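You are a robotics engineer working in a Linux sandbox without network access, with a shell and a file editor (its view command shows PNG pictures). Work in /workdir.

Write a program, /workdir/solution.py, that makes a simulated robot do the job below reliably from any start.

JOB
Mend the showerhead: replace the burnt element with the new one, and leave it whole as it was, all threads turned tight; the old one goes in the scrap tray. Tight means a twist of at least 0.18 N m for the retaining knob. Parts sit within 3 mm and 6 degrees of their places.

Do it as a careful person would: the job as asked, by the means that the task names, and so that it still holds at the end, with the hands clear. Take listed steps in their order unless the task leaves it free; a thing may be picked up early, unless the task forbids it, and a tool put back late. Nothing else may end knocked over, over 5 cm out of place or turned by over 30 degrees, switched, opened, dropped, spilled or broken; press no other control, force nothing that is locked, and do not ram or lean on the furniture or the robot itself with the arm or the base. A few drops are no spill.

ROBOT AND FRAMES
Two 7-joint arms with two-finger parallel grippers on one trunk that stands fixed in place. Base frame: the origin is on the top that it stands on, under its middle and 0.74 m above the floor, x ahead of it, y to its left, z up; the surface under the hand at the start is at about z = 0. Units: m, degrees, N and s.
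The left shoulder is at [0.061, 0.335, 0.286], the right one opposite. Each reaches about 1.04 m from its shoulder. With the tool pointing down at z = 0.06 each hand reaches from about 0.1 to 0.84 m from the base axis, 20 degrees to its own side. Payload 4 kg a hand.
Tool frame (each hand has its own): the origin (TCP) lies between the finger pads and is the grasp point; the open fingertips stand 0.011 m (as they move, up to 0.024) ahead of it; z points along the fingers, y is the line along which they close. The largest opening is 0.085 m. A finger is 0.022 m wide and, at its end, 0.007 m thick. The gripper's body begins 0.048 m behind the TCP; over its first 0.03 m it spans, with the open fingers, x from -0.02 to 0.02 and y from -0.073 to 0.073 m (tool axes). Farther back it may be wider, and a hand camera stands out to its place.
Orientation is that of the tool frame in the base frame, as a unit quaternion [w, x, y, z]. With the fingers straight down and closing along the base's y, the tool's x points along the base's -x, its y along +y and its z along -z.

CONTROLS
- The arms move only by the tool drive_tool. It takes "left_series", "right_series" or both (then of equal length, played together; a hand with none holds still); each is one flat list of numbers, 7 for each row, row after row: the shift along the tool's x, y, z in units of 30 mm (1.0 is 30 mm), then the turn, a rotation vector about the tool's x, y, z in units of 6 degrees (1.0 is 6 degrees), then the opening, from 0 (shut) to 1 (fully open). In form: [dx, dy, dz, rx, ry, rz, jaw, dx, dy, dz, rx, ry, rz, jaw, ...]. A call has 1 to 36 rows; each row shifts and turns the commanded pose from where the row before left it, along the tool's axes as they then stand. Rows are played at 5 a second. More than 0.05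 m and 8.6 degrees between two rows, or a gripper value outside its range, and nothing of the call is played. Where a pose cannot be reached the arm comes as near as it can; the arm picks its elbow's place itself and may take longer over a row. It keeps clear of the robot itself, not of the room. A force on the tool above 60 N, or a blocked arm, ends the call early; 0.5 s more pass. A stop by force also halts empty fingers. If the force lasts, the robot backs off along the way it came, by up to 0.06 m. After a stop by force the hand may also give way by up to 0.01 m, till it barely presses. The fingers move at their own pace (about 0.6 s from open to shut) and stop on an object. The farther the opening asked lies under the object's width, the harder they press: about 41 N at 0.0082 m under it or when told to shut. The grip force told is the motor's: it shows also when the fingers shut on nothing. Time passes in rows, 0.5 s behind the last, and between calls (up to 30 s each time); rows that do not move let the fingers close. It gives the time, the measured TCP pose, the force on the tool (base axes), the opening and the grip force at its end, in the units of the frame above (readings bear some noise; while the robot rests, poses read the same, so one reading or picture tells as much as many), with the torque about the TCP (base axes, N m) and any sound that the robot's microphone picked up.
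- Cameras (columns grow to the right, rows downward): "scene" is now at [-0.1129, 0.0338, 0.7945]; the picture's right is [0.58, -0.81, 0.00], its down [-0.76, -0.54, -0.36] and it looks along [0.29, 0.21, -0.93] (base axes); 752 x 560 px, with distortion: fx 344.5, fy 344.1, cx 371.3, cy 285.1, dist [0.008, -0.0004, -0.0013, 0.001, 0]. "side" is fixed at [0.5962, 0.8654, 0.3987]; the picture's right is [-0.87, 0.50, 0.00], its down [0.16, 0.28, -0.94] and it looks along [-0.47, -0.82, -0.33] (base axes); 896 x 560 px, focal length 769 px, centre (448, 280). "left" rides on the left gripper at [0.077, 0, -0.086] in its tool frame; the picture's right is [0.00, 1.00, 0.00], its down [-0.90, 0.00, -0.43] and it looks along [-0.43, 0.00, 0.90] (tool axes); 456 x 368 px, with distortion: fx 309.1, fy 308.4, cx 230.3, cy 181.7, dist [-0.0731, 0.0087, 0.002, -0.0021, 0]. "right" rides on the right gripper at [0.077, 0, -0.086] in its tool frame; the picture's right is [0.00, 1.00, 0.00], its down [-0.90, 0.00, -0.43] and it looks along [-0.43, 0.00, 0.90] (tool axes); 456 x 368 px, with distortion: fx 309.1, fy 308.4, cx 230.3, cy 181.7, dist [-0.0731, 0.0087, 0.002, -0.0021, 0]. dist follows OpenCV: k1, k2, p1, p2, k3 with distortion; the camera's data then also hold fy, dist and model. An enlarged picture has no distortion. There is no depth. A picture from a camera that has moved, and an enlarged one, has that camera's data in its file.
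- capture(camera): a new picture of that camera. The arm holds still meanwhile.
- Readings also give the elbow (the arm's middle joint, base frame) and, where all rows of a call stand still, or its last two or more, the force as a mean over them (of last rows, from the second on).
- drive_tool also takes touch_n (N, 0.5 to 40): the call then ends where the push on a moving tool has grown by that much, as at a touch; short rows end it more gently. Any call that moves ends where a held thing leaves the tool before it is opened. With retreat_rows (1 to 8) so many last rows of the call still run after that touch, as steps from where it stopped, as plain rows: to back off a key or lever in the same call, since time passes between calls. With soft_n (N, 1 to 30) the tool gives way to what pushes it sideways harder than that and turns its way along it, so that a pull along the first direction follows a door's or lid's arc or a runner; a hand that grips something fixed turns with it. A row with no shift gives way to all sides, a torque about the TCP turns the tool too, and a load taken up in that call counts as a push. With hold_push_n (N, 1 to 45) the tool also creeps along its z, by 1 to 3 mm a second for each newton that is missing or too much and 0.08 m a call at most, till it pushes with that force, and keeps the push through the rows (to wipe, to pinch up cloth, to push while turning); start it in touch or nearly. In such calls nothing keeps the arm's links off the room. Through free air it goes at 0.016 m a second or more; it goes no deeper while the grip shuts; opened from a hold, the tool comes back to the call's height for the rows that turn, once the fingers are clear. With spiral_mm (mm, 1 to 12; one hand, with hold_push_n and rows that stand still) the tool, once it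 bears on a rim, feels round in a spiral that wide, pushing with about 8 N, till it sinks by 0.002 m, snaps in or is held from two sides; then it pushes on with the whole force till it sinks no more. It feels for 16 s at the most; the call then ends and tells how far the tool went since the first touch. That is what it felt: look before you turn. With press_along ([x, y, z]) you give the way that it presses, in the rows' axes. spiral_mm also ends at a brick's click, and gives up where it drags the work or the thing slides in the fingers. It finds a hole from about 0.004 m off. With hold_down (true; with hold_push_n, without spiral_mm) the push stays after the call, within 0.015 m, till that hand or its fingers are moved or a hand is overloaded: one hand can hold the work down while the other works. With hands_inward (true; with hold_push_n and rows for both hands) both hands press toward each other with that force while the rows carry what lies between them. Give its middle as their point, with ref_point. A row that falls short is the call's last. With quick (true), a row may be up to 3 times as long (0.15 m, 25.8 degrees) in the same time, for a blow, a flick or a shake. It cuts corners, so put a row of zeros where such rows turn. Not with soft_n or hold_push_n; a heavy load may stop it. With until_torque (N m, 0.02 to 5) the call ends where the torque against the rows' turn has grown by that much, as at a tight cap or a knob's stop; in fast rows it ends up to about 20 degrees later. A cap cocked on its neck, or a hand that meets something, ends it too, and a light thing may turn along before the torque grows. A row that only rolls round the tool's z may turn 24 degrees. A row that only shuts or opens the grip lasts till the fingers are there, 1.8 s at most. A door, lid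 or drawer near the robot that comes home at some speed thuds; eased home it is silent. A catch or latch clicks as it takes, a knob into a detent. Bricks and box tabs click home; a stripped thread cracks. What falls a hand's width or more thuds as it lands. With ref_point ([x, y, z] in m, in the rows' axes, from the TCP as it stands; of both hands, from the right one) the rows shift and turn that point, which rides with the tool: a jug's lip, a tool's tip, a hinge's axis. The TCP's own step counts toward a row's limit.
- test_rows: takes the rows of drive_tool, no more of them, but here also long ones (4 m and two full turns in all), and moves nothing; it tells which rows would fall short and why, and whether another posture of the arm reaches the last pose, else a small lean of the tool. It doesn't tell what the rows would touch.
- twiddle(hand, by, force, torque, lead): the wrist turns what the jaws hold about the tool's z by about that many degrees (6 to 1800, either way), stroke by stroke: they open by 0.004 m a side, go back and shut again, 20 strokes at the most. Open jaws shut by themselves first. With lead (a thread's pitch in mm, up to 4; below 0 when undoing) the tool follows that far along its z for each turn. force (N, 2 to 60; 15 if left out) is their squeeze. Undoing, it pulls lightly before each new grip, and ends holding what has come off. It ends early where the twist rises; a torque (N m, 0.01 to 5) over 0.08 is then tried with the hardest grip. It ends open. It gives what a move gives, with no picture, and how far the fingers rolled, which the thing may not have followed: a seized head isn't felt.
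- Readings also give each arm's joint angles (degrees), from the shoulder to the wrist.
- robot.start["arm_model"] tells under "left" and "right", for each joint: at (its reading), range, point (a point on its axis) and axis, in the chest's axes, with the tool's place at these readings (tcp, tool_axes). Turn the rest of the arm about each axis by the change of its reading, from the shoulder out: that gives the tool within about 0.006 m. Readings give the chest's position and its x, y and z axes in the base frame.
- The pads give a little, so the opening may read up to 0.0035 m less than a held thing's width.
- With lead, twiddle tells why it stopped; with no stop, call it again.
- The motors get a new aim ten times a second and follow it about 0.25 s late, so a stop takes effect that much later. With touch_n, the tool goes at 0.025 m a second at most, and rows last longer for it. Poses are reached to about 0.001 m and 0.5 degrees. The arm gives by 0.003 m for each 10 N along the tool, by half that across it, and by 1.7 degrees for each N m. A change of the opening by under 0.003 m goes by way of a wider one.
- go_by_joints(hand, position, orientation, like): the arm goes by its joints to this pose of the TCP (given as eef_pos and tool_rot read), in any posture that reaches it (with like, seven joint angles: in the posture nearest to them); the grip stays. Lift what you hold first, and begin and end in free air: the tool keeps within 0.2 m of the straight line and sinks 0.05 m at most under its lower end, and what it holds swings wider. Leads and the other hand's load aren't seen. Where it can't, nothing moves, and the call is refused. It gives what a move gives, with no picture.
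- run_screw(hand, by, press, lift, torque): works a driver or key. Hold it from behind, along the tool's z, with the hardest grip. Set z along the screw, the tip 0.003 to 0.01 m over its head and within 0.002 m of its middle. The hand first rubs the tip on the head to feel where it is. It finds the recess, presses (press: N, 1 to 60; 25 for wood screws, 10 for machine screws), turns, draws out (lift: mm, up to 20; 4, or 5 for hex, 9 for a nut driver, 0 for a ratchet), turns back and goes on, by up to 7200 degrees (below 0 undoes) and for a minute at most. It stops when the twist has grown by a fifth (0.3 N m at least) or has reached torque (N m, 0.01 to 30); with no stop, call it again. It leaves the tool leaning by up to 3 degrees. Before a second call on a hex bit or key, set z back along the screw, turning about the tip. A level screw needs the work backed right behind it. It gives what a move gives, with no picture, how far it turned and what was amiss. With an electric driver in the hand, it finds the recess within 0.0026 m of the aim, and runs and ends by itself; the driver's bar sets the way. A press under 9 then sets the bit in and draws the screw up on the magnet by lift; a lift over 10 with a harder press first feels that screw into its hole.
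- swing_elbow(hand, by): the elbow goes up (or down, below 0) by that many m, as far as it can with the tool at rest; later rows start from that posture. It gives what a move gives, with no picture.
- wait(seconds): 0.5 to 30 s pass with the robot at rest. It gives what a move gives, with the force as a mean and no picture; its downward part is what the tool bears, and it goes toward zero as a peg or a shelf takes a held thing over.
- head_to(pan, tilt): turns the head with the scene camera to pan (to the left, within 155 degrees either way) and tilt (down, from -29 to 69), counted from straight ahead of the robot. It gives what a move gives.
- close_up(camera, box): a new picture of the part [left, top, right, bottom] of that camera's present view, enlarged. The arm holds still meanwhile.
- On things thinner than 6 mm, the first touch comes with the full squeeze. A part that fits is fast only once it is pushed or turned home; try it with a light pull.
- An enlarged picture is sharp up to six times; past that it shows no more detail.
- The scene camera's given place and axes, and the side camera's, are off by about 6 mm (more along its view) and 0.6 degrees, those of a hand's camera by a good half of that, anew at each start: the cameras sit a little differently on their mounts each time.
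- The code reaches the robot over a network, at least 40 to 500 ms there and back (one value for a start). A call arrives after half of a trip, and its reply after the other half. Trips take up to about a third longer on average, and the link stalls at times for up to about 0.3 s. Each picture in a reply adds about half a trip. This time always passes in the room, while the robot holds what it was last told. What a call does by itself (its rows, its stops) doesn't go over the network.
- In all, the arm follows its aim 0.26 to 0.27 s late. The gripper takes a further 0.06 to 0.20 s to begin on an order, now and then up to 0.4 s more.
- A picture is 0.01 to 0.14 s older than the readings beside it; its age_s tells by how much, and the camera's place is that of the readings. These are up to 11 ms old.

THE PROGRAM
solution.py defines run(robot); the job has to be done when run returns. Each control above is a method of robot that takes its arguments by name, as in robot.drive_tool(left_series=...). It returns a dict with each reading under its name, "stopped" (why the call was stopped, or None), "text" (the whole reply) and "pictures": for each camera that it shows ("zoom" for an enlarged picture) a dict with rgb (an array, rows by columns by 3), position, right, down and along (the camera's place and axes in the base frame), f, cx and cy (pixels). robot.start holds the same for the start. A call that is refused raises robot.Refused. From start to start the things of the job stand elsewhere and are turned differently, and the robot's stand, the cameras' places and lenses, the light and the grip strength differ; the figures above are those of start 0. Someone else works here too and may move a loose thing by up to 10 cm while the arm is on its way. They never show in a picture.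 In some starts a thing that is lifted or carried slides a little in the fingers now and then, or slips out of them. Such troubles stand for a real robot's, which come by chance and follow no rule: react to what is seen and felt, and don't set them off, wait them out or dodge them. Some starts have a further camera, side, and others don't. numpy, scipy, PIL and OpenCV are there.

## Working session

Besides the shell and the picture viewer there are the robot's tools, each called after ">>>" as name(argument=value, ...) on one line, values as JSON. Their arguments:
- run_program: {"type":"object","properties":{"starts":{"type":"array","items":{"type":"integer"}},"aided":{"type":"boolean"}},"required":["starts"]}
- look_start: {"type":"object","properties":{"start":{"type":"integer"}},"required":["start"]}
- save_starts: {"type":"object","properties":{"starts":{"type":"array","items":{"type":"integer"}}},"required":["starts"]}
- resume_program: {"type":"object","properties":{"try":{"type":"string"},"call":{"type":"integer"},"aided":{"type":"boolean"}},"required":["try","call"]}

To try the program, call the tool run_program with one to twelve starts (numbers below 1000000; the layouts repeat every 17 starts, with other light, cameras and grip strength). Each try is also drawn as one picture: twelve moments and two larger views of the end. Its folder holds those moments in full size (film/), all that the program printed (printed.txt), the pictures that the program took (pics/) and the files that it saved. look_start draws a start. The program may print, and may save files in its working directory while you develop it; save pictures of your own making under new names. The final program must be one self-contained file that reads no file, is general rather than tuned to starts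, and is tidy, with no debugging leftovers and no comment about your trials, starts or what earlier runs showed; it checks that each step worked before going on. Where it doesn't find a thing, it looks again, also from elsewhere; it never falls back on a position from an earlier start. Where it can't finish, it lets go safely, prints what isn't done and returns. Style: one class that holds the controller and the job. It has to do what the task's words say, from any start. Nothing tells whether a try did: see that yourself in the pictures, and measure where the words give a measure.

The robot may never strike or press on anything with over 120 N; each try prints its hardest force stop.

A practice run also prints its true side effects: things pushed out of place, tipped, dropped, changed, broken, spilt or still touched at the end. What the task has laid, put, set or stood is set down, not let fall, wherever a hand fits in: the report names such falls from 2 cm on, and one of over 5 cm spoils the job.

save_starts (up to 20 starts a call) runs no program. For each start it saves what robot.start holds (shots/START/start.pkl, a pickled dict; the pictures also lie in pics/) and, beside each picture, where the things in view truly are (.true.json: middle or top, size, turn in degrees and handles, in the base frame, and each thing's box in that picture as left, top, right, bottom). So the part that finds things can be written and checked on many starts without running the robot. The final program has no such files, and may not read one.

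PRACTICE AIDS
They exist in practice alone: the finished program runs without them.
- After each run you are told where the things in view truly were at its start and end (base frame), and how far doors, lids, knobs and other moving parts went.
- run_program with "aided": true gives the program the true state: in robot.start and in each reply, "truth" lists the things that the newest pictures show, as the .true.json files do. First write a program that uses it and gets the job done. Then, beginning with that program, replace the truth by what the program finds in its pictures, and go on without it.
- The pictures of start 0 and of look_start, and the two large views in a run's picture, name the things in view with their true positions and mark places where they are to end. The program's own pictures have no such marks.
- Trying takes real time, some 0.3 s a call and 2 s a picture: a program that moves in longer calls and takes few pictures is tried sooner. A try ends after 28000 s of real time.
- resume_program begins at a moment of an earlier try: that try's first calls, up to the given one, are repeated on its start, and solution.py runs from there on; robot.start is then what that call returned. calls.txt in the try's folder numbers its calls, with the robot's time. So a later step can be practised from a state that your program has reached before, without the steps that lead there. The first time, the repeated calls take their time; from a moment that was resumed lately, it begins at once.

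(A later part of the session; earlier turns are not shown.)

```bash
cd /workdir; cat src/f_look.py src/e_find.py
```

```text
    # ------------------------------------------------------------------- looking

    def look_around(self, hand, poses):
        """Pictures from a hand's place of rest and from those of the poses that it can reach."""
        self.go_to_rest(OTHER[hand])
        self.go_to_rest(hand)
        yield self.capture(hand)
        for x, y, z, turn, tilt in poses:
            pose = np.array([x, y * SIDE[hand], z, 180.0 + turn * SIDE[hand], tilt])
            way = self.route(hand, pose, pose)
            if way is not None:
                self.drive(hand, way + [pose])
                yield self.capture(hand)

    def look_again(self, hand):
        """Pictures from where the hand is, from higher up, and then from all over the table."""
        yield self.capture(hand)
        start = self.aim[hand]
        for aside in (0.0, 0.08, -0.08):
            pose = self.raised(start + np.r_[aside * self.heading(start[3] + 90.0), 0.0, 0.0, -start[4]], 0.33)
            way = self.route(hand, pose, pose)
            if way is not None:
                self.drive(hand, way + [pose])
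                yield self.capture(hand)
        for poses in SURVEYS:
            for looker in (hand, OTHER[hand]):
                yield from self.look_around(looker, poses)

    def find_showerhead(self, view):
        """The merit of the fit, the place of the rod and the direction of the pipe; else None."""
        name = self.top_shape()
        if "knob" in self.stack:
            knob = self.find(view, "knob", PARTS["knob"].seat)
            found = knob and self.confirm(view, name, self.seat(name, knob.foot), 0.012)
        else:
            found = self.find(view, name, self.seat(name)[2])
        if not found or found.score < SURE_FIT:
            return None
        pipe, merit = self.fit_pipe(view, found.foot)
        return (self.merit(found) + merit, found.foot[:2], pipe) if merit > 0.1 else None

    def find_loose(self, view, name):
        """The fit of a part that stands on the table or in a tray; else None."""
        found = self.find(view, name, TRAY_FLOOR / 2.0)
        if not found or found.score < SURE_FIT:
            return None
        found.foot[2] = TRAY_FLOOR / 2.0
        return found

    def find_scrap_tray(self, view):
        cells = self.find_tray(view, "red")
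        return cells if cells is not None and self.depth(cells).max() > 0.042 else None

    def shows_scrap(self, view):
        """Whether a picture shows the scrap tray with something in it as dark and as large as the burnt element."""
        tray = self.find_scrap_tray(view)
        if tray is None:
            return False
        inside = self.map_points()[self.depth(tray) > 0.008]
        points = np.c_[inside, np.full(len(inside), TRAY_HEIGHT)]
        points = points[self.visible(view, points, self.fingers(view))]
        return np.sum(self.sample(self.coloured(view, "dark"), self.project(view, points)) > 0.5) > 15

    def survey(self):
        """Find the showerhead, the new element and the scrap tray, and map the table."""
        for hand in HANDS:
            self.move_to_height(hand, max(self.aim[hand][2], 0.36))
        for hand in sorted(HANDS, key=lambda hand: -SIDE[hand] * self.aim[hand][1]):
            self.go_to_rest(hand)
        views = []
        for poses in SURVEYS:
            for hand in HANDS:
                views += self.look_around(hand, poses)
                self.learn_table_colour(hand, [view for view in views if view.hand == hand])
            heads = list(filter(None, map(self.find_showerhead, views)))
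            if heads:
                _, self.rod, self.pipe = max(heads, key=lambda head: head[0])
                self.found_at = self.rod
            elements = list(filter(None, (self.find_loose(view, "new element") for view in views)))
            trays = [cells for cells in map(self.find_scrap_tray, views) if cells is not None]
            if heads and elements and trays:
                self.loose["new element"] = max(elements, key=self.merit).foot
                self.tray = max(trays, key=np.sum)
                for view in views:
                    self.add_to_map(view)
                return
        things = (("the showerhead", heads), ("the new element", elements), ("the scrap tray", trays))
        raise RuntimeError(" and ".join(name for name, found in things if not found) + " could not be found")

    def search_for(self, hand, name, finder):
        """What the finder makes of the first picture that shows the thing."""
        for view in self.look_again(hand):
            found = finder(view)
            if found is not None:
                return found
        raise RuntimeError(f"the {name} could not be found")

    def calibrate(self, hand, name, foot):
        """Look at a thing from two heights and several sides, to learn where the camera sits on the hand."""
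        start, views = self.aim[hand], []
        middle, radius = foot + SHAPES[name].face[0] * UP, max(radius for _, radius in SHAPES[name].rings) + 0.018
        for rise, turn in ((0.06, 0.0), (0.0, 0.0), (0.0, 64.0), (0.0, -64.0)):
            for share in (1.0, 0.5):
                pose = start + share * np.array([0.0, 0.0, rise, turn, 0.0])
                way = self.route(hand, pose, pose)
                if way is not None:
                    self.drive(hand, way + [pose])
                    views.append(self.close_up(hand, middle, radius))
                    break
        self.travel(hand, start)
        mount = self.fit_mount(hand, views, name, foot)
        if mount is None:
            raise RuntimeError(f"the pictures of the {hand} camera do not agree")
        self.mount[hand] = mount

    def top_shape(self):
        return "rose" if "rose" in self.stack else "body"

    def measure_rod(self, radius=0.07):
        """Measure the rod's place from where the worker is. Give the picture, or None if the rod is not there."""
        name = self.top_shape()
        view = self.close_up(self.worker, np.r_[self.rod, SHAPES[name].face[0] + self.seat(name)[2]], radius)
        found = self.confirm(view, name, self.seat(name), 0.016)
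        if found:
            self.rod = found.foot[:2]
        return view if found else None

    def follow_showerhead(self):
        _, self.rod, self.pipe = self.search_for(self.worker, "showerhead", self.find_showerhead)
        self.found_at = self.rod

    def hover_pose(self):
        """The pose in which the worker hovers over the rod."""
        pose = self.over_rod(self.worker, self.rod_yaw)
        if pose is None:
            hand, self.worker = self.worker, None
            raise RuntimeError(f"the {hand} hand can not get at the showerhead")
        self.rod_yaw = pose[3]
        return self.raised(pose, self.hover_height(self.worker))

    def hover_height(self, hand):
        return max(HOVER_HEIGHT, self.travel_height(hand))

    def view_showerhead(self):
        """Bring the worker over the showerhead and measure it. A wide load stays aside, out of the camera's way."""
        hand = self.worker
        radius = PARTS[self.held[hand].name].radius if self.held[hand] else 0.0
        for _ in range(3):
            self.go_to_rest(OTHER[hand])
            hover = self.hover_pose()
            aside = hover + np.r_[(radius + 0.015) * self.heading(hover[3]), 0.0, 0.0, 0.0]
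            if radius < 0.03 or not self.try_travel(hand, aside, hover):
                self.travel(hand, hover, self.raised(hover, PARTS["new element"].seat + PARTS["new element"].grip))
            if self.measure_rod():
                if hand not in self.mount:
                    self.calibrate(hand, self.top_shape(), self.seat(self.top_shape()))
                    continue
                return
            self.follow_showerhead()
        raise RuntimeError("the showerhead could not be measured")

    def find_on_rod(self, name):
        """Look for a part on the rod, from other sides too if need be. Give its foot, or None."""
        hand, part = self.worker, PARTS[name]
        self.go_to_rest(OTHER[hand])
        for turn in (60.0, -120.0, 60.0):
            self.travel(hand, self.hover_pose())
            self.measure_rod()
            foot = self.foot_on_rod(self.close_up(hand, self.seat(name) + part.height * UP, part.radius + 0.015), name)
            if foot is not None:
                return foot
            self.rod_yaw += turn
        return None

    def find_lost(self):
        """Look for the part that has left the fingers: on the rod if it was over it, and else on the table."""
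        hand, name, place = self.lost
        if np.linalg.norm(place[:2] - self.rod) < 0.03:
            self.stack += [] if name in self.stack else [name]
            if self.find_on_rod(name) is None:
                self.stack.remove(name)
        if name not in self.stack:
            self.loose[name] = self.search_for(hand, name, partial(self.find_loose, name=name)).foot
        self.lost = None

    def view_pipe(self):
        """Measure the showerhead with its pipe from above, and end over the rod with the elbow up."""
        hand = self.worker
        for _ in range(3):
            self.go_to_rest(OTHER[hand])
            hover = self.hover_pose()
            high = self.raised(hover + np.r_[0.04 * self.heading(self.pipe), 0.0, 0.0, 0.0], 0.27)
            if not self.travel_by_joints(hand, high, hover, ELBOW_CHOICES):
                self.travel(hand, high, hover)
            view = self.measure_rod(radius=0.13)
            pipe, merit = self.fit_pipe(view, self.rod) if view else (None, 0.0)
            if merit > 0.1:
                self.pipe = pipe
                return self.view_showerhead()
            self.follow_showerhead()
        raise RuntimeError("the showerhead's pipe could not be measured")

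    def is_bare(self, hand, place, radius):
        """Look at the table round a place, and enter in the map what stands there."""
        distance = np.linalg.norm(self.map_points() - place[:2], axis=-1)
        taken = self.strange_cells(self.capture(hand)) & (distance < radius + 0.03)
        self.open_at &= ~taken
        self.covered |= taken
        self.update_ground()
        return np.sum(taken & (distance < radius)) < 3

    # ------------------------------------------------------------ finding things

    @staticmethod
    def chroma(view):
        """The logs of red and of blue over green, and that of green."""
        return np.dstack([view.log[..., ::2] - view.log[..., 1:2], view.log[..., 1]])

    def learn_table_colour(self, hand, views):
        """The table's colour in this hand's camera: the most common one on the plane of the table."""
        points = self.grid(0.4, 0.01)
        points = points[points[:, 0] > 0.0]
        samples = np.vstack([
            self.sample(self.chroma(view), self.project(view, points[self.visible(view, points, self.fingers(view))]))
            for view in views])
        counts, reds, blues = np.histogram2d(*samples.T[:2], bins=np.arange(-1.0, 1.0, 0.03))
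        red, blue = np.unravel_index(ndimage.gaussian_filter(counts, 1.0).argmax(), counts.shape)
        near = np.linalg.norm(samples[:, :2] - [reds[red], blues[blue]] - 0.015, axis=1) < 0.1
        self.table_colour[hand] = np.median(samples[near], axis=0)

    def coloured(self, view, colour):
        """A picture that is 1 where the view has this colour."""
        *middle, tolerance, darkest, lightest = COLOURS[colour]
        shades = self.chroma(view) - self.table_colour[view.hand]
        return ((np.linalg.norm(shades[..., :2] - middle, axis=2) < tolerance)
                & (shades[..., 2] > darkest) & (shades[..., 2] < lightest)).astype(np.float32)

    def seat(self, name, rod=None):
        """Where the foot of the body or of a part is when it sits on the showerhead."""
        return np.r_[(self.rod if rod is None else rod)[:2], 0.0 if name == "body" else PARTS[name].seat]

    def held_pose(self, hand):
        """The foot and the axis of what a hand holds."""
        tcp, tool = self.measured(hand)
        return tcp + tool @ self.held[hand].foot, tool @ self.held[hand].axis

    def hiders(self, hand, name, foot):
        """The solids that may hide a thing at this place from a hand's camera."""
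        held = self.held[hand]
        solids = self.solids(held.name, *self.held_pose(hand)) if held else []
        solids += [(np.r_[arm.base, 0.0], UP, 0.3, 0.046) for arm in self.arms.values()]
        rod = foot if name in ("body", "pipe", *self.stack) else self.rod
        for other in ("body", *self.stack) if rod is not None else ():
            solids += self.solids(other, self.seat(other, rod)) if other != name else []
        return solids

    def face_points(self, name):
        height, inner, outer = SHAPES[name].face
        return np.array([[*(self.heading(30.0 * k) * (outer if k % 2 else inner)), height] for k in range(12)])

    def has_colour(self, view, name, foot):
        points = foot + self.face_points(name)
        points = points[self.visible(view, points, [*self.fingers(view), *self.hiders(view.hand, name, foot)])]
        colour = self.sample(self.coloured(view, SHAPES[name].colour), self.project(view, points))
        return len(points) >= 3 and colour.mean() > 0.45

    def confirm(self, view, name, foot, reach, rises=None):
        """The fit of an upright thing that is expected within reach of a place, if it is there; else None."""
        rises = rises or ([0.0] if view.hand in self.mount else CAMERA_DOUBT)
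        found = self.fit_standing(view, name, foot, reach, self.hiders(view.hand, name, foot), rises)
        good = found.score > GOOD_FIT and found.points >= 25 and self.has_colour(view, name, found.foot)
        return found if good else None

    def foot_on_rod(self, view, name):
        """Where the foot of a part on the rod is, at its seat or above it; None if it is not there."""
        foot, hiders = self.seat(name), self.hiders(view.hand, name, self.rod)
        shift, _ = self.search(view, name, foot, UP, np.arange(-0.003, 0.016, 0.0005)[:, None] * UP, hiders)
        found = self.fit(view, name, foot + shift, UP, np.eye(3, 6) * [[0.0005], [0.0005], [0.005]], hiders)
        return found.foot if found.score > GOOD_FIT and self.has_colour(view, name, found.foot) else None

    def find(self, view, name, height):
        """The best fit of an upright thing with its foot at this height, anywhere in the picture; else None."""
        shape, (rows, columns) = SHAPES[name], view.rgb.shape[:2]
        pixels = np.mgrid[0:columns:2, 0:rows:2].reshape(2, -1).T
        feet = self.on_plane(view, pixels, (height + shape.face[0]) * UP) - shape.face[0] * UP
        possible = (np.abs(feet[:, 0] - 0.25) < 0.3) & (np.abs(feet[:, 1]) < 0.62)
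        taken = [(place, PARTS[other].radius) for other, place in self.loose.items() if other != name]
        if self.rod is not None and name not in ("body", *self.stack):
            taken.append((self.rod, 0.055))
        for place, radius in taken:
            possible &= np.linalg.norm(feet[:, :2] - place[:2], axis=1) > radius
        feet = feet[possible]
        colour = self.sample(self.coloured(view, shape.colour), self.project(view, feet[:, None] + self.face_points(name)))
        feet = feet[colour.mean(1) > 0.5]
        if len(feet) == 0:
            return None
        circle = np.array([[*self.heading(angle), 0.0] for angle in np.arange(0.0, 360.0, 18.0)])
        rings = [z * UP + radius * circle for z, radius in shape.rings if z > shape.face[0] - 0.006]
        ways = np.tile(np.cross(UP, circle), (len(rings), 1))
        scores = self.edge_support(view, feet[:, None] + np.vstack(rings), ways).mean(1)
        fits = []
        while scores.max() > 0.15 and len(fits) < 4:
            foot = feet[scores.argmax()]
            scores[np.linalg.norm(feet - foot, axis=1) < 0.012] = 0.0
            fits.append(self.confirm(view, name, foot, 0.004, CAMERA_DOUBT[1:4]))
        return max(filter(None, fits), key=self.merit, default=None)

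    def fit_pipe(self, view, rod):
        """The direction in which the pipe leaves the showerhead, and the merit of that fit."""
        foot, hiders = np.r_[rod[:2], PIPE_HEIGHT], self.hiders(view.hand, "pipe", rod)
        pale, blocking = self.coloured(view, "pale"), [*hiders, *self.fingers(view)]

        def stripe(angle):
            along, aside = np.r_[self.heading(angle), 0.0], np.r_[self.heading(angle + 90.0), 0.0]
            points = foot + np.linspace(0.07, 0.115, 8)[:, None, None] * along + np.outer([-0.02, -0.008, 0.008, 0.02], aside)
            shown = self.visible(view, points.reshape(-1, 3), blocking).reshape(-1, 4)
            return (self.sample(pale, self.project(view, points)) * shown * [-1, 1, 1, -1]).sum()

        def support(angle):
            return self.edge_support(view, *self.outline(view, "pipe", foot, np.r_[self.heading(angle), 0.0], hiders)).sum()

        rough = max(range(-180, 180, 3), key=stripe)
        if stripe(rough) < 3.0:
            return rough, 0.0
        angle = max(rough + np.arange(-5.0, 5.1, 0.7), key=support)
        freedom = [[0, 0, 0, 0, 0, 0.05], [0.001, 0, 0, 0, 0, 0], [0, 0.001, 0, 0, 0, 0]]
        found = self.fit(view, "pipe", foot, np.r_[self.heading(angle), 0.0], freedom, hiders)
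        return self.bearing(found.foot[:2] + 0.1 * found.axis[:2] - rod[:2]), self.merit(found)

    def find_tray(self, view, colour):
        """The cells of the map that a tray of this colour covers, as far as the picture shows it; else None."""
        points = np.dstack([self.map_points(), np.full(MAP_SHAPE, TRAY_HEIGHT / 2.0)])
        cells = self.sample(self.coloured(view, colour), self.project(view, points)) > 0.5
        labels, count = ndimage.label(ndimage.binary_opening(cells, iterations=2))
        if count == 0:
            return None
        hull = cv2.convexHull(np.argwhere(labels == np.bincount(labels[labels > 0]).argmax())[:, ::-1].astype(np.int32))
        short, long = sorted(MAP_CELL * np.array(cv2.minAreaRect(hull)[1]))
        return cv2.fillConvexPoly(np.zeros(MAP_SHAPE, np.uint8), hull, 1) > 0 if 0.06 < short and long < 0.19 else None

    # -------------------------------------------------------- filling in the map

    def unhidden(self, view):
        """A picture that is 0 where the hand and the things with known places cover the table."""
        solids = self.fingers(view) + self.hiders(view.hand, None, None)
        if self.rod is not None:
            solids += self.solids("pipe", np.r_[self.rod, PIPE_HEIGHT], np.r_[self.heading(self.pipe), 0.0])
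        for name, place in self.loose.items():
            solids += self.solids(name, place)
        mask = np.ones(view.rgb.shape[:2], np.float32)
        angles = np.linspace(0.0, 2.0 * np.pi, 16, endpoint=False)[:, None]
        for foot, axis, length, radius in solids:
            first, second = self.across(axis)
            ring = foot + (radius + 0.01) * (np.cos(angles) * first + np.sin(angles) * second)
            pixels = self.project(view, np.vstack([ring - 0.005 * axis, ring + (length + 0.01) * axis]))
            cv2.fillConvexPoly(mask, cv2.convexHull(np.clip(pixels, -1e4, 1e4).astype(np.int32)), 0.0)
        return mask

    def strange_cells(self, view):
        """The cells, apart from those round the showerhead, where a picture shows neither table nor a known thing."""
        strange = cv2.erode(1.0 - self.coloured(view, "nearly table"), np.ones((4, 4))) * self.unhidden(view)
        cells = self.sample(strange, self.project(view, np.dstack([self.map_points(), np.zeros(MAP_SHAPE)]))) > 0.5
        from_rod, from_pipe = self.showerhead_distance()
        return cells & (from_rod > 0.085) & (from_pipe > 0.045)

    def add_to_map(self, view):
        """Where a picture shows the bare table, nothing stands anywhere along the line of sight."""
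        bare = cv2.erode(self.coloured(view, "table"), np.ones((5, 5))) * self.unhidden(view)
        for level, height in enumerate(OPEN_LEVELS):
            pixels = self.project(view, np.dstack([self.map_points(), np.full(MAP_SHAPE, height)]))
            self.open_at[level] |= self.sample(bare, pixels) > 0.5
        self.covered |= self.strange_cells(view)
        for colour in ("red", "yellow"):
            cells = self.find_tray(view, colour)
            if cells is not None:
                self.in_tray |= cells
        self.open_at[0] &= ~self.in_tray
        self.update_ground()

    def update_ground(self):
        """Heights from the lines of sight. What ends the bare table ahead, like the leaflet, rises from its edge."""
        carved = np.where(self.open_at.any(0), OPEN_LEVELS[self.open_at.argmax(0)], CLUTTER_HEIGHT) * self.covered
        ahead = self.map_points()[..., 0]
        edge = np.maximum((ahead * ndimage.binary_opening(self.open_at[0], np.ones((1, 7)))).max(0), LEAFLET_FROM)
        self.ground = np.maximum(carved, np.minimum(LEAFLET_SLOPE * (ahead - edge), LEAFLET_HEIGHT))
        near_tray = ndimage.binary_dilation(self.in_tray, iterations=3)
        self.ground[near_tray] = np.minimum(self.ground[near_tray], TRAY_HEIGHT)
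        self.ground[self.in_tray] = TRAY_HEIGHT

    # --------------------------------------------------------------- calibration

    def fit_mount(self, hand, views, name, foot):
        """The correction of a camera's place with which its pictures of one thing agree; None if they don't."""
        mount, doubt = np.zeros(6), np.array([0.0035, 0.0035, 0.006] + [0.006] * 3 + [0.02] * 2)

        def errors(unknowns):
            changes, columns = unknowns * doubt, [unknowns * 0.3]
            for view, scale, points, normals, targets, weights in sights:
                self.remount(view, changes[:6])
                misses = ((self.project(view, foot + np.r_[changes[6:], 0.0] + points) - targets) * normals).sum(1)
                columns.append(np.arcsinh(misses * scale / 0.0002) * np.sqrt(8.0 * weights / weights.sum()))
            return np.concatenate(columns)

        for reach, rises in ((0.018, CAMERA_DOUBT), (0.003, [0.0])):
            fits = [(view, self.confirm(view, name, foot, reach, rises)) for view in views]
            fits = [(view, found) for view, found in fits if found and found.score > SURE_FIT - 0.05]
            if len(fits) < 3:
                return None
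            sights = []
            for view, found in fits:
                points, *rest = self.matches(view, name, found.foot, UP, self.hiders(hand, name, found.foot), 0.0006)
                sights.append((view, np.linalg.norm(found.foot - view.origin) / view.focal[0], points - found.foot, *rest))
            changes = optimize.least_squares(errors, np.r_[mount, 0.0, 0.0] / doubt).x * doubt
            mount, foot = changes[:6], foot + np.r_[changes[6:], 0.0]
            for view in views:
                self.remount(view, mount)
        return mount if max(np.linalg.norm(found.foot - foot) for _, found in fits) < 0.0015 else None

    def fit_held(self, hand):
        """See how the part sits between the fingers. Tell whether it was seen."""
        held = self.held[hand]
        part, (foot, axis), (tcp, tool) = PARTS[held.name], self.held_pose(hand), self.measured(hand)
        view = self.close_up(hand, foot + part.height / 2.0 * axis, part.radius + 0.022)
        shifts = self.grid(0.016, 0.001, tool[:, 0], tool[:, 2])
        sliding = np.c_[(tool * [0.005, 0.0005, 0.005]).T, np.zeros((3, 3))]
        tipping = np.vstack([sliding, np.r_[np.zeros(3), 0.03 * tool[:, 1]]])
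        fits = []
        for lean in HELD_LEANS[:1] if held.name == "knob" else HELD_LEANS:
            leaning = self.turn(np.radians(lean) * tool[:, 1]) @ axis
            lowered = foot + part.height * (axis - leaning)
            shift, _ = self.search(view, held.name, lowered, leaning, shifts)
            found = self.fit(view, held.name, lowered + shift, leaning, tipping if lean else sliding)
            fits.append((found.score - (TILT_DOUBT + 0.003 * abs(lean) if lean else 0.0), found))
        found = max(fits, key=lambda fit: fit[0])[1]
        if found.score > GOOD_FIT:
            held.foot, held.axis = tool.T @ (found.foot - tcp), tool.T @ found.axis
        return found.score > GOOD_FIT
```

```bash
cd /workdir; cat src/d_see.py src/c_plan.py
```

```text
    # ------------------------------------------------------------------ pictures

    def read_lens(self, hand):
        """Where a hand's camera sits in the tool frame, and the size of its pictures."""
        picture = self.robot.start["pictures"][hand]
        tcp, tool = self.measured(hand)
        return SimpleNamespace(
            origin=tool.T @ (np.array(picture["position"]) - tcp), focal=picture["f"],
            axes=tool.T @ np.c_[picture["right"], picture["down"], picture["along"]],
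            centre=np.array([picture["cx"], picture["cy"]]), size=np.array(picture["rgb"].shape[1::-1], float))

    def make_view(self, hand, picture):
        """A picture without distortion, with the place that its camera has after calibration."""
        focal = np.array([picture["f"], picture.get("fy", picture["f"])], float)
        centre = np.array([picture["cx"], picture["cy"]], float)
        rgb = np.ascontiguousarray(picture["rgb"]).astype(np.float32)
        if picture.get("dist") is not None:
            matrix = np.array([[focal[0], 0, centre[0]], [0, focal[1], centre[1]], [0, 0, 1]])
            maps = cv2.initUndistortRectifyMap(matrix, np.array(picture["dist"], float), None, matrix,
                                               rgb.shape[1::-1], cv2.CV_32FC1)
            rgb = cv2.remap(rgb, *maps, cv2.INTER_LINEAR, borderMode=cv2.BORDER_REPLICATE)
        log = np.log(cv2.GaussianBlur(rgb, (0, 0), 0.7) + 12.0)
        across, along = cv2.Sobel(log, -1, 1, 0) / 8.0, cv2.Sobel(log, -1, 0, 1) / 8.0
        tensor = np.dstack([(across ** 2 - along ** 2).sum(2), (2 * across * along).sum(2),
                            (across ** 2 + along ** 2).sum(2)])
        tensor = cv2.GaussianBlur(tensor, (0, 0), 1.0)
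        view = SimpleNamespace(
            hand=hand, rgb=rgb, log=log, focal=focal, centre=centre, edges=tensor[..., :2] / (tensor[..., 2:] + 6e-4),
            given=(np.array(picture["position"], float), np.c_[picture["right"], picture["down"], picture["along"]]),
            tool=self.measured(hand), width=self.state[hand + "_width"])
        self.remount(view, self.mount.get(hand, np.zeros(6)))
        return view

    def remount(self, view, mount):
        origin, axes = view.given
        view.origin, view.axes = origin + axes @ mount[:3], axes @ self.turn(mount[3:])

    def capture(self, hand):
        return self.make_view(hand, self.call("capture", camera=hand)["pictures"][hand])

    def close_up(self, hand, point, radius):
        """An enlarged picture of what lies within radius of a point, as far as the camera sees it."""
        lens = self.lenses[hand]
        tcp, tool = self.measured(hand)
        local = lens.axes.T @ (tool.T @ (point - tcp) - lens.origin)
        half = lens.size * np.clip(lens.focal * radius / local[2] / lens.size[1], 0.12, 0.5)
        middle = np.clip(lens.centre + lens.focal * local[:2] / local[2], half, lens.size - half)
        box = [int(round(value)) for value in (*(middle - half), *(middle + half))]
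        return self.make_view(hand, self.call("close_up", camera=hand, box=box)["pictures"]["zoom"])

    @staticmethod
    def project(view, points):
        local = (points - view.origin) @ view.axes
        return view.centre + view.focal * local[..., :2] / np.maximum(local[..., 2:], 1e-3)

    @staticmethod
    def on_plane(view, pixels, point, normal=UP):
        rays = np.c_[(pixels - view.centre) / view.focal, np.ones(len(pixels))] @ view.axes.T
        return view.origin + rays * (((point - view.origin) @ normal) / (rays @ normal))[:, None]

    @staticmethod
    def sample(image, pixels):
        """The image at the pixels (any leading axes), zero outside it."""
        flat = pixels.reshape(-1, 2).astype(np.float32)
        grid = np.resize(flat, (len(flat) // 1024 + 1, 1024, 2))
        values = cv2.remap(image, grid, None, cv2.INTER_LINEAR, borderValue=0)
        return values.reshape(-1, *image.shape[2:])[:len(flat)].reshape(*pixels.shape[:-1], *image.shape[2:])

    @staticmethod
    def in_picture(view, pixels):
        return np.all((pixels > 2.0) & (pixels < np.array(view.rgb.shape[1::-1]) - 3.0), axis=-1)

    # -------------------------------------------------------- outlines of things

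    @staticmethod
    def across(axis):
        first = np.cross(axis, [0.0, 1.0, 0.0] if abs(axis[1]) < 0.9 else [1.0, 0.0, 0.0])
        first /= np.linalg.norm(first)
        return first, np.cross(axis, first)

    @staticmethod
    def solids(name, foot, axis=UP):
        """The cylinders (foot, axis, length, radius) of a thing, which hide what lies behind them."""
        return [(foot + low * axis, axis, high - low, min(r_low, r_high))
                for low, r_low, high, r_high in SHAPES[name].sections]

    @staticmethod
    def fingers(view):
        tcp, tool = view.tool
        return [(tcp + tool @ [x, side * (view.width / 2 + y), z], tool[:, 2], TIP_AHEAD - z - short, radius)
                for side in (1, -1)
                for x, y, z, short, radius in ((0.0065, 0.004, -0.02, 0.0, 0.006), (-0.0065, 0.004, -0.02, 0.0, 0.006),
                                               (0.0, 0.005, -0.02, 0.0, 0.006), (0.0, 0.016, -0.07, 0.02, 0.016))]

    def visible(self, view, points, solids):
        shown = self.in_picture(view, self.project(view, points))
        rays = view.origin - points
        for foot, axis, length, radius in solids:
            height, rise = (points - foot) @ axis, rays @ axis + 1e-9
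            offset, drift = points - foot - np.outer(height, axis), rays - np.outer(rise, axis)
            a, b = (drift ** 2).sum(1) + 1e-12, (offset * drift).sum(1)
            root = np.sqrt(np.maximum(b ** 2 - a * ((offset ** 2).sum(1) - (radius - 0.0004) ** 2), 0.0))
            ends = np.sort([(0.0004 - height) / rise, (length - 0.0004 - height) / rise], axis=0)
            enter = np.maximum(np.maximum((-b - root) / a, ends[0]), 0.0)
            shown &= enter >= np.minimum((-b + root) / a, ends[1])
        return shown

    def outline(self, view, name, foot, axis, hiders=(), sides=True):
        """Points on the edges of a thing that the camera sees, and the ways that the edges run there."""
        first, second = self.across(axis)
        points, ways = [], []
        for height, radius in SHAPES[name].rings:
            angles = np.linspace(0.0, 2.0 * np.pi, int(14 + 900 * radius), endpoint=False)[:, None]
            points.append(foot + height * axis + radius * (np.cos(angles) * first + np.sin(angles) * second))
            ways.append(np.cos(angles) * second - np.sin(angles) * first)
        eye = view.origin - foot
        distance = np.hypot(eye @ first, eye @ second)
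        for low, r_low, high, r_high in SHAPES[name].sections if sides else []:
            if high - low > 0.014 and distance > 1.3 * r_low:
                shares = np.linspace(0.15, 0.85, int((high - low) / 0.005))[:, None]
                for side in (1, -1):
                    angle = np.arctan2(eye @ second, eye @ first) + side * np.arccos(r_low / distance)
                    out = np.cos(angle) * first + np.sin(angle) * second
                    way = (high - low) * axis + (r_high - r_low) * out
                    points.append(foot + low * axis + r_low * out + shares * way)
                    ways.append(np.tile(way / np.linalg.norm(way), (len(shares), 1)))
        points, ways = np.vstack(points), np.vstack(ways)
        shown = self.visible(view, points, [*self.solids(name, foot, axis), *self.fingers(view), *hiders])
        return points[shown], ways[shown]

    def edge_normals(self, view, points, ways):
        pixels = self.project(view, points)
        tangent = self.project(view, points + 1e-4 * ways) - pixels
        tangent /= np.linalg.norm(tangent, axis=-1, keepdims=True) + 1e-12
        return pixels, tangent[..., ::-1] * [1.0, -1.0]

    def edge_support(self, view, points, ways):
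        """For each point, how well an edge of the picture runs along its way: 1 at best, 0 by chance."""
        pixels, normals = self.edge_normals(view, points, ways)
        doubled = np.stack([normals[..., 0] ** 2 - normals[..., 1] ** 2, 2.0 * normals.prod(-1)], axis=-1)
        return (self.sample(view.edges, pixels) * doubled).sum(-1)

    def edge_matches(self, view, points, ways, reach):
        """For outline points, the pixels of the nearest clear edge within reach (m), across the outline."""
        pixels, normals = self.edge_normals(view, points, ways)
        reach = max(reach * view.focal[0] / np.linalg.norm(points.mean(0) - view.origin), 1.6)
        steps = np.arange(-np.ceil(reach) - 1.0, np.ceil(reach) + 1.1, 0.5)
        profile = self.sample(view.rgb, pixels[:, None] + steps[:, None] * normals[:, None])
        slope = ndimage.gaussian_filter1d(profile, 1.5, axis=1, order=1, mode="nearest")
        slope = np.linalg.norm(slope, axis=2) / (profile.mean((1, 2))[:, None] + 12.0)
        peak = (slope[:, 1:-1] >= slope[:, :-2]) & (slope[:, 1:-1] > slope[:, 2:])
        liking = peak * np.sqrt(slope[:, 1:-1]) * np.exp(-0.5 * (steps[1:-1] / reach) ** 2)
        best, rows = liking.argmax(1) + 1, np.arange(len(points))
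        before, here, after = (slope[rows, best + k] for k in (-1, 0, 1))
        offset = steps[best] + 0.25 * (after - before) / np.maximum(2.0 * here - before - after, 1e-6)
        found = (liking.max(1) > 0.0) & (here > 0.008)
        weights = np.minimum(here / 0.04, 1.0)
        return points[found], normals[found], (pixels + offset[:, None] * normals)[found], weights[found]

    def dot_matches(self, view, name, foot, axis, hiders, reach):
        """The same for the spray holes of the rose, each against the ring that it belongs to."""
        height, radii = SHAPES[name].dots
        middle = foot + height * axis
        size = 0.0012 * view.focal[0] / np.linalg.norm(middle - view.origin)
        grey = view.rgb.mean(2)
        near, far = (cv2.GaussianBlur(grey, (0, 0), k * size) for k in (0.7, 2.0))
        dark = (far - near) / (far + 12.0)
        peaks = (dark == ndimage.maximum_filter(dark, int(4 * size) | 1)) & (dark > 0.05)
        v, u = np.array(np.nonzero(peaks[1:-1, 1:-1])) + 1
        pixels = np.c_[u, v].astype(float)
        for k, (before, after) in enumerate(((dark[v, u - 1], dark[v, u + 1]), (dark[v - 1, u], dark[v + 1, u]))):
            pixels[:, k] += 0.5 * (after - before) / np.maximum(2.0 * dark[v, u] - before - after, 1e-6)
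        out = self.on_plane(view, pixels, middle, axis) - middle
        distance = np.linalg.norm(out, axis=1, keepdims=True)
        ring = radii[np.abs(distance - radii).argmin(1)][:, None]
        points = middle + out * ring / distance
        keep = (np.abs(distance - ring)[:, 0] < reach + 0.0004) & self.visible(
            view, points, [*self.solids(name, foot, axis), *self.fingers(view), *hiders])
        normals = self.edge_normals(view, points, np.cross(axis, out / distance))[1]
        return points[keep], normals[keep], pixels[keep], np.full(keep.sum(), 3.0)

    def matches(self, view, name, foot, axis, hiders, reach):
        points, ways = self.outline(view, name, foot, axis, hiders)
        if len(points) < 12:
            return None
        found = [self.edge_matches(view, points, ways, reach)]
        if hasattr(SHAPES[name], "dots"):
            found.append(self.dot_matches(view, name, foot, axis, hiders, reach))
        return [np.concatenate(column) for column in zip(*found)]

    def fit(self, view, name, foot, axis, freedom, hiders=()):
        """Move a thing's outline onto the picture's edges.

        The rows of freedom are the shifts and turns about the foot (six numbers) that are to be expected.
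        Gives the foot, the axis, the share of the outline that was met and the number of its points in view.
        """
        freedom = np.array(freedom, float)
        total = np.zeros(len(freedom))
        for reach in (0.002, 0.0015, 0.001, 0.0006, 0.0005):
            found = self.matches(view, name, foot, axis, hiders, reach)
            if found is None or len(found[0]) < 10:
                return SimpleNamespace(foot=foot, axis=axis, score=0.0, points=0)
            points, normals, targets, weights = found
            pixels = self.project(view, points)
            error = ((targets - pixels) * normals).sum(1)
            jacobian = np.array([((self.project(view, points + 0.01 * (row[:3] + np.cross(row[3:], points - foot)))
                                   - pixels) * normals).sum(1) / 0.01 for row in freedom]).T
            spread = max(0.35 * reach * view.focal[0] / np.linalg.norm(foot - view.origin), 0.5)
            step = np.zeros(len(freedom))
            for _ in range(5):
                trust = weights / (1.0 + ((error - jacobian @ step) / spread) ** 2) ** 2
                step = np.linalg.solve(jacobian.T @ (jacobian * trust[:, None]) + np.eye(len(step)),
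                                       jacobian.T @ (trust * error) - total)
            total += step
            foot, axis = foot + step @ freedom[:, :3], self.turn(step @ freedom[:, 3:]) @ axis
        points, ways = self.outline(view, name, foot, axis, hiders)
        score = self.edge_support(view, points, ways).mean() if len(points) else 0.0
        return SimpleNamespace(foot=foot, axis=axis, score=score, points=len(points))

    def search(self, view, name, foot, axis, shifts, hiders=()):
        """The shift of a thing at which its outline agrees best with the picture, and that agreement."""
        points, ways = self.outline(view, name, foot, axis, hiders)
        if len(points) < 12:
            return shifts[0], 0.0
        scores = self.edge_support(view, points + shifts[:, None], ways).mean(1)
        return shifts[scores.argmax()], scores.max()

    @staticmethod
    def grid(reach, step, first=(1.0, 0.0, 0.0), second=(0.0, 1.0, 0.0)):
        marks = np.arange(-reach, reach + step / 2, step)
        return np.array([a * np.array(first) + b * np.array(second) for a in marks for b in marks])

    def fit_standing(self, view, name, foot, reach, hiders, rises):
        """Find an upright thing within reach of a place, or of those that lie this much higher on the line of sight."""
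        sight = foot + SHAPES[name].face[0] * UP - view.origin
        shifts = self.grid(reach, max(1.6 * np.linalg.norm(sight) / view.focal[0], reach / 30.0))
        freedom = np.eye(3, 6) * [[0.01], [0.01], [0.003 if len(rises) > 1 else 0.0003]]
        starts = [foot + rise * sight / sight[2] for rise in rises]
        return max((self.fit(view, name, start + self.search(view, name, start, UP, shifts, hiders)[0], UP, freedom, hiders)
                    for start in starts), key=self.merit)

    @staticmethod
    def merit(found):
        return found.score * found.points / (found.points + 20.0)
    # ------------------------------------------------------------------ planning

    def other_arm(self, hand):
        return self.balls(OTHER[hand], self.joints(OTHER[hand]))

    def travel_height(self, hand):
        held = self.held[hand]
        return TRAVEL_HEIGHT + (PARTS[held.name].grip + 0.005 if held else TIP_AHEAD)

    def is_clear(self, hand, postures, other, room=None):
        covers = [self.balls(hand, posture) for posture in postures]
        return (all(self.robot_gap(balls, other) > 0.003 for balls in covers)
                and (room is None or all(self.room_gap(room, balls[11:-1]) > 0.003 for balls in covers)))

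    def route(self, hand, goal, onward):
        """The poses of a way up, over the table and down to the goal from which the hand can go onward; else None."""
        start, base, top = self.aim[hand], self.arms[hand].base, self.travel_height(hand)
        room, other = self.room(), self.other_arm(hand)
        above_start, above_goal = self.raised(start, max(start[2], top)), self.raised(goal, max(goal[2], top))
        if np.linalg.norm(goal[:2] - start[:2]) < 0.02 and np.abs(goal[3:] - start[3:]).max() < 1.0:
            above_start, above_goal = (self.raised(pose, max(start[2], goal[2])) for pose in (start, goal))
            room = None
        middle = (above_start + above_goal) / 2.0
        wide = np.r_[base + 0.38 * self.heading(self.bearing(middle[:2] - base)), middle[2:]]
        for detour in ([], [wide], [middle + [0.08, 0.0, 0.04, 0.0, 0.0]]):
            corners = [above_start, *detour, above_goal]
            rise, sink = self.line(start, above_start), self.line(above_goal, goal)
            level = sum((self.line(a, b) for a, b in zip(corners, corners[1:])), [])
            if level:
                rise, level = rise + rise[-1:], level + (level[-1:] if sink else [])
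            poses = rise + level + sink
            postures = self.trace(hand, self.joints(hand), poses + self.line(goal, onward))
            if postures == [] or (
                    postures and abs(self.elbow_offset(hand, postures[-1])) < 0.17 and self.is_clear(hand, postures, other)
                    and self.is_clear(hand, postures[len(rise):len(rise) + len(level)], other, room)):
                return poses
        return None

    def travel_by_joints(self, hand, goal, onward, elbows):
        """Go to the goal from high above, with the elbow at the first of the given offsets that suits."""
        top = self.travel_height(hand) + 0.06
        above_goal, other = self.raised(goal, max(goal[2], top)), self.other_arm(hand)
        down = self.line(above_goal, goal)
        for elbow_out in elbows:
            joints = self.posture(hand, above_goal, elbow_out)
            postures = None if joints is None else self.trace(hand, joints, [above_goal] + down + self.line(goal, onward))
            if postures and self.is_clear(hand, postures, other):
                self.move_to_height(hand, max(self.aim[hand][2], top))
                if self.go_by_joints(hand, above_goal, joints):
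                    self.drive(hand, down + [goal])
                    return True
        return False

    def try_travel(self, hand, goal, onward):
        """Go to the goal, in a posture from which the hand can go on to the pose onward. Tell if there was a way."""
        poses = self.route(hand, goal, onward)
        if poses is None:
            return self.travel_by_joints(hand, goal, onward, ELBOW_CHOICES)
        self.drive(hand, poses + poses[-1:])
        return True

    def travel(self, hand, goal, onward=None):
        if not self.try_travel(hand, goal, goal if onward is None else onward):
            raise RuntimeError(f"the {hand} hand has no free way to {np.round(goal[:2], 2)}")

    def go_to_rest(self, hand):
        rest = self.rest_pose(hand)
        if np.linalg.norm(self.aim[hand] - rest) > 0.01 and not self.travel_by_joints(hand, rest, rest, [0.0]):
            self.travel(hand, rest)

    def best_pose(self, hand, choices, room):
        """Of pairs of a cost and a pose, the cheapest that the hand can get down to, with room to spare; else None."""
        other = self.balls(OTHER[hand], self.posture(OTHER[hand], self.rest_pose(OTHER[hand])))
        fixed = np.vstack([other, POST_BALLS, self.balls(hand, self.joints(hand))[:5]])
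        ranked = []
        for cost, pose in choices:
            axes = self.tool_axes(pose)
            balls = np.c_[pose[:3] + HAND_BALLS[:, :3] @ axes.T, HAND_BALLS[:, 3]]
            reach = np.linalg.norm(pose[:3] - 0.3095 * axes[:, 2] - self.arms[hand].points[1])
            beside = np.linalg.norm(balls[2:, :2] - self.arms[OTHER[hand]].base, axis=1) - balls[2:, 3]
            gap = min(self.room_gap(room, balls), self.gap(balls, fixed) - 0.006, beside.min() - SHOULDER_ROOM)
            if 0.255 < reach < 0.72 and gap > 0.0 and (balls[2:, 2] - balls[2:, 3]).min() > 0.004:
                ranked.append((cost + 60.0 * max(0.025 - gap, 0.0), len(ranked), pose))
        for cost, _, pose in sorted(ranked)[:15]:
            high = self.raised(pose, max(pose[2], TRAVEL_HEIGHT + 0.07))
            for elbow_out in ELBOW_CHOICES:
                joints = self.posture(hand, high, elbow_out)
                postures = None if joints is None else self.trace(hand, joints, [high] + self.line(high, pose))
                if postures and self.is_clear(hand, postures, other):
                    return cost, pose
        return None

    def pose_choices(self, hand, place, height, like=None, tilts=(0.0,)):
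        """Poses over a place with their costs: best is a relaxed wrist, or a yaw like the given one."""
        middle = self.facing_out(hand, place)
        like = middle + 20.0 * SIDE[hand] if like is None else like
        return [(abs(yaw - like) / 90.0 + abs(tilt) / 15.0, np.array([*place[:2], height, yaw, tilt]))
                for yaw in like + 15.0 * np.arange(-24, 25) if abs(yaw - middle) < 168.0 for tilt in tilts]

    def over_rod(self, hand, like=None):
        """The pose in which a hand hovers over the rod and can go on down to the element; else None."""
        lowest = PARTS["burnt element"].seat + PARTS["burnt element"].grip
        found = self.best_pose(hand, self.pose_choices(hand, self.rod, lowest, like), self.room(["showerhead"]))
        return None if found is None else self.raised(found[1], HOVER_HEIGHT)

    def pipe_pose(self, lean, back=0.0):
        pose = np.array([*(self.rod + PIPE_GRIP[0] * self.heading(self.pipe)), PIPE_GRIP[1], self.pipe + 180.0, -lean])
        pose[:3] -= back * self.tool_axes(pose)[:, 2]
        return pose

    def roll_sweep(self, hand, joints, pose, room, other):
        """For each yaw that the worker can take over the rod: its balls as it hovers, at the knob and at the element."""
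        heights = [HOVER_HEIGHT] + [PARTS[name].seat + PARTS[name].grip for name in ("knob", "burnt element")]
        middle = self.facing_out(hand, pose)
        sweep = {}
        for way in (1, -1):
            turned = joints
            for steps in itertools.count(0 if way > 0 else 1):
                yaw = pose[3] + way * steps * ROLL_STEP
                postures = self.trace(hand, turned, [np.array([*self.rod, z, yaw, 0.0]) for z in heights])
                if postures is None or abs(yaw - middle) > 190.0:
                    break
                turned = postures[0]
                covers = [self.balls(hand, posture) for posture in postures]
                if self.robot_gap(covers[0], other) < 0.003:
                    break
                sweep[way * steps] = (yaw, covers, [self.room_gap(room, balls[17:-1]) for balls in covers])
        return [sweep[key] for key in sorted(sweep)]

    def plan_hold(self, worker, joints, pose):
        """How the other hand best holds the pipe while the worker, hovering in this posture, works at the rod."""
        holder = OTHER[worker]
        room, solid_room = self.room(["showerhead"]), self.room(["showerhead", "clutter"])
        resting = self.posture(holder, self.rest_pose(holder))
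        sweep = self.roll_sweep(worker, joints, pose, room, self.balls(holder, resting))
        if not sweep:
            return None
        yaws = np.array([yaw for yaw, _, _ in sweep])
        plans = []
        for elbow_out, lean in itertools.product((0.0, 0.10, 0.17, 0.22, 0.26), (36.0, 30.0, 25.0)):
            near = self.pipe_pose(lean, PIPE_APPROACH)
            high = self.raised(near, TRAVEL_HEIGHT + TIP_AHEAD + 0.06)
            entry = self.posture(holder, high, elbow_out)
            inward = None if entry is None else self.trace(
                holder, entry, self.line(high, near) + self.line(near, self.pipe_pose(lean)))
            if inward is None:
                continue
            way_in = [self.balls(holder, posture) for posture in [*np.linspace(resting, entry, 8), *inward]]
            if any(self.robot_gap(balls, POST_BALLS) < 0.003 or self.room_gap(solid_room, balls[11:-1]) < -0.012
                   for balls in way_in):
                continue
            table_gap = min(self.room_gap(room, balls[11:-1]) for balls in way_in)
            holding, way_in = way_in[-1], np.vstack(way_in)
            gaps = np.array([[min(self.robot_gap(balls, other), free + 0.01)
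                              for balls, other, free in zip(covers, (way_in, holding, holding), frees)]
                             for _, covers, frees in sweep])
            runs, count = ndimage.label(gaps[:, 1] > 0.008)
            for run in range(1, count + 1):
                inside = np.flatnonzero(runs == run)
                waiting = np.minimum(gaps[inside].min(axis=1), 0.03) - 2e-5 * np.abs(yaws[inside] - pose[3])
                wait = inside[np.argmax(waiting)]
                while len(inside) > 21 or (len(inside) > 13 and gaps[inside[[0, -1]], 1].min() < 0.016):
                    ends = inside[[0, -1]]
                    worth = np.minimum(gaps[ends, 1], 0.04) - 1e-5 * np.abs(yaws[ends] - yaws[wait]) + (ends == wait)
                    inside = inside[1:] if worth[0] < worth[1] else inside[:-1]
                stroke = yaws[inside[-1]] - yaws[inside[0]]
                if stroke >= 60.0 and waiting.max() > 0.004:
                    score = (min(stroke, 200.0) / 100.0 + 40.0 * waiting.max() + 60.0 * min(table_gap, 0.012)
                             + 20.0 * min(gaps[inside, 1].min(), 0.025) - 1.5 * elbow_out)
                    plans.append(SimpleNamespace(score=score, holder=holder, elbow_out=elbow_out, lean=lean,
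                                                 wait_yaw=yaws[wait], stroke=(yaws[inside[0]], yaws[inside[-1]])))
        return max(plans, key=lambda plan: plan.score, default=None)


    def hold_merit(self, worker):
        """How well the hands could work together with this one at the rod; minus infinity if not at all."""
        hover = self.over_rod(worker)
        joints = None if hover is None else self.posture(worker, hover)
        plan = None if joints is None else self.plan_hold(worker, joints, hover)
        return plan.score if plan else -np.inf

    def room_merit(self, rod, loose):
        """The same for the better worker, if the rod and the loose parts stood at these places."""
        imagined = copy.copy(self)
        imagined.rod, imagined.loose = rod, loose
        return max(map(imagined.hold_merit, HANDS))
```

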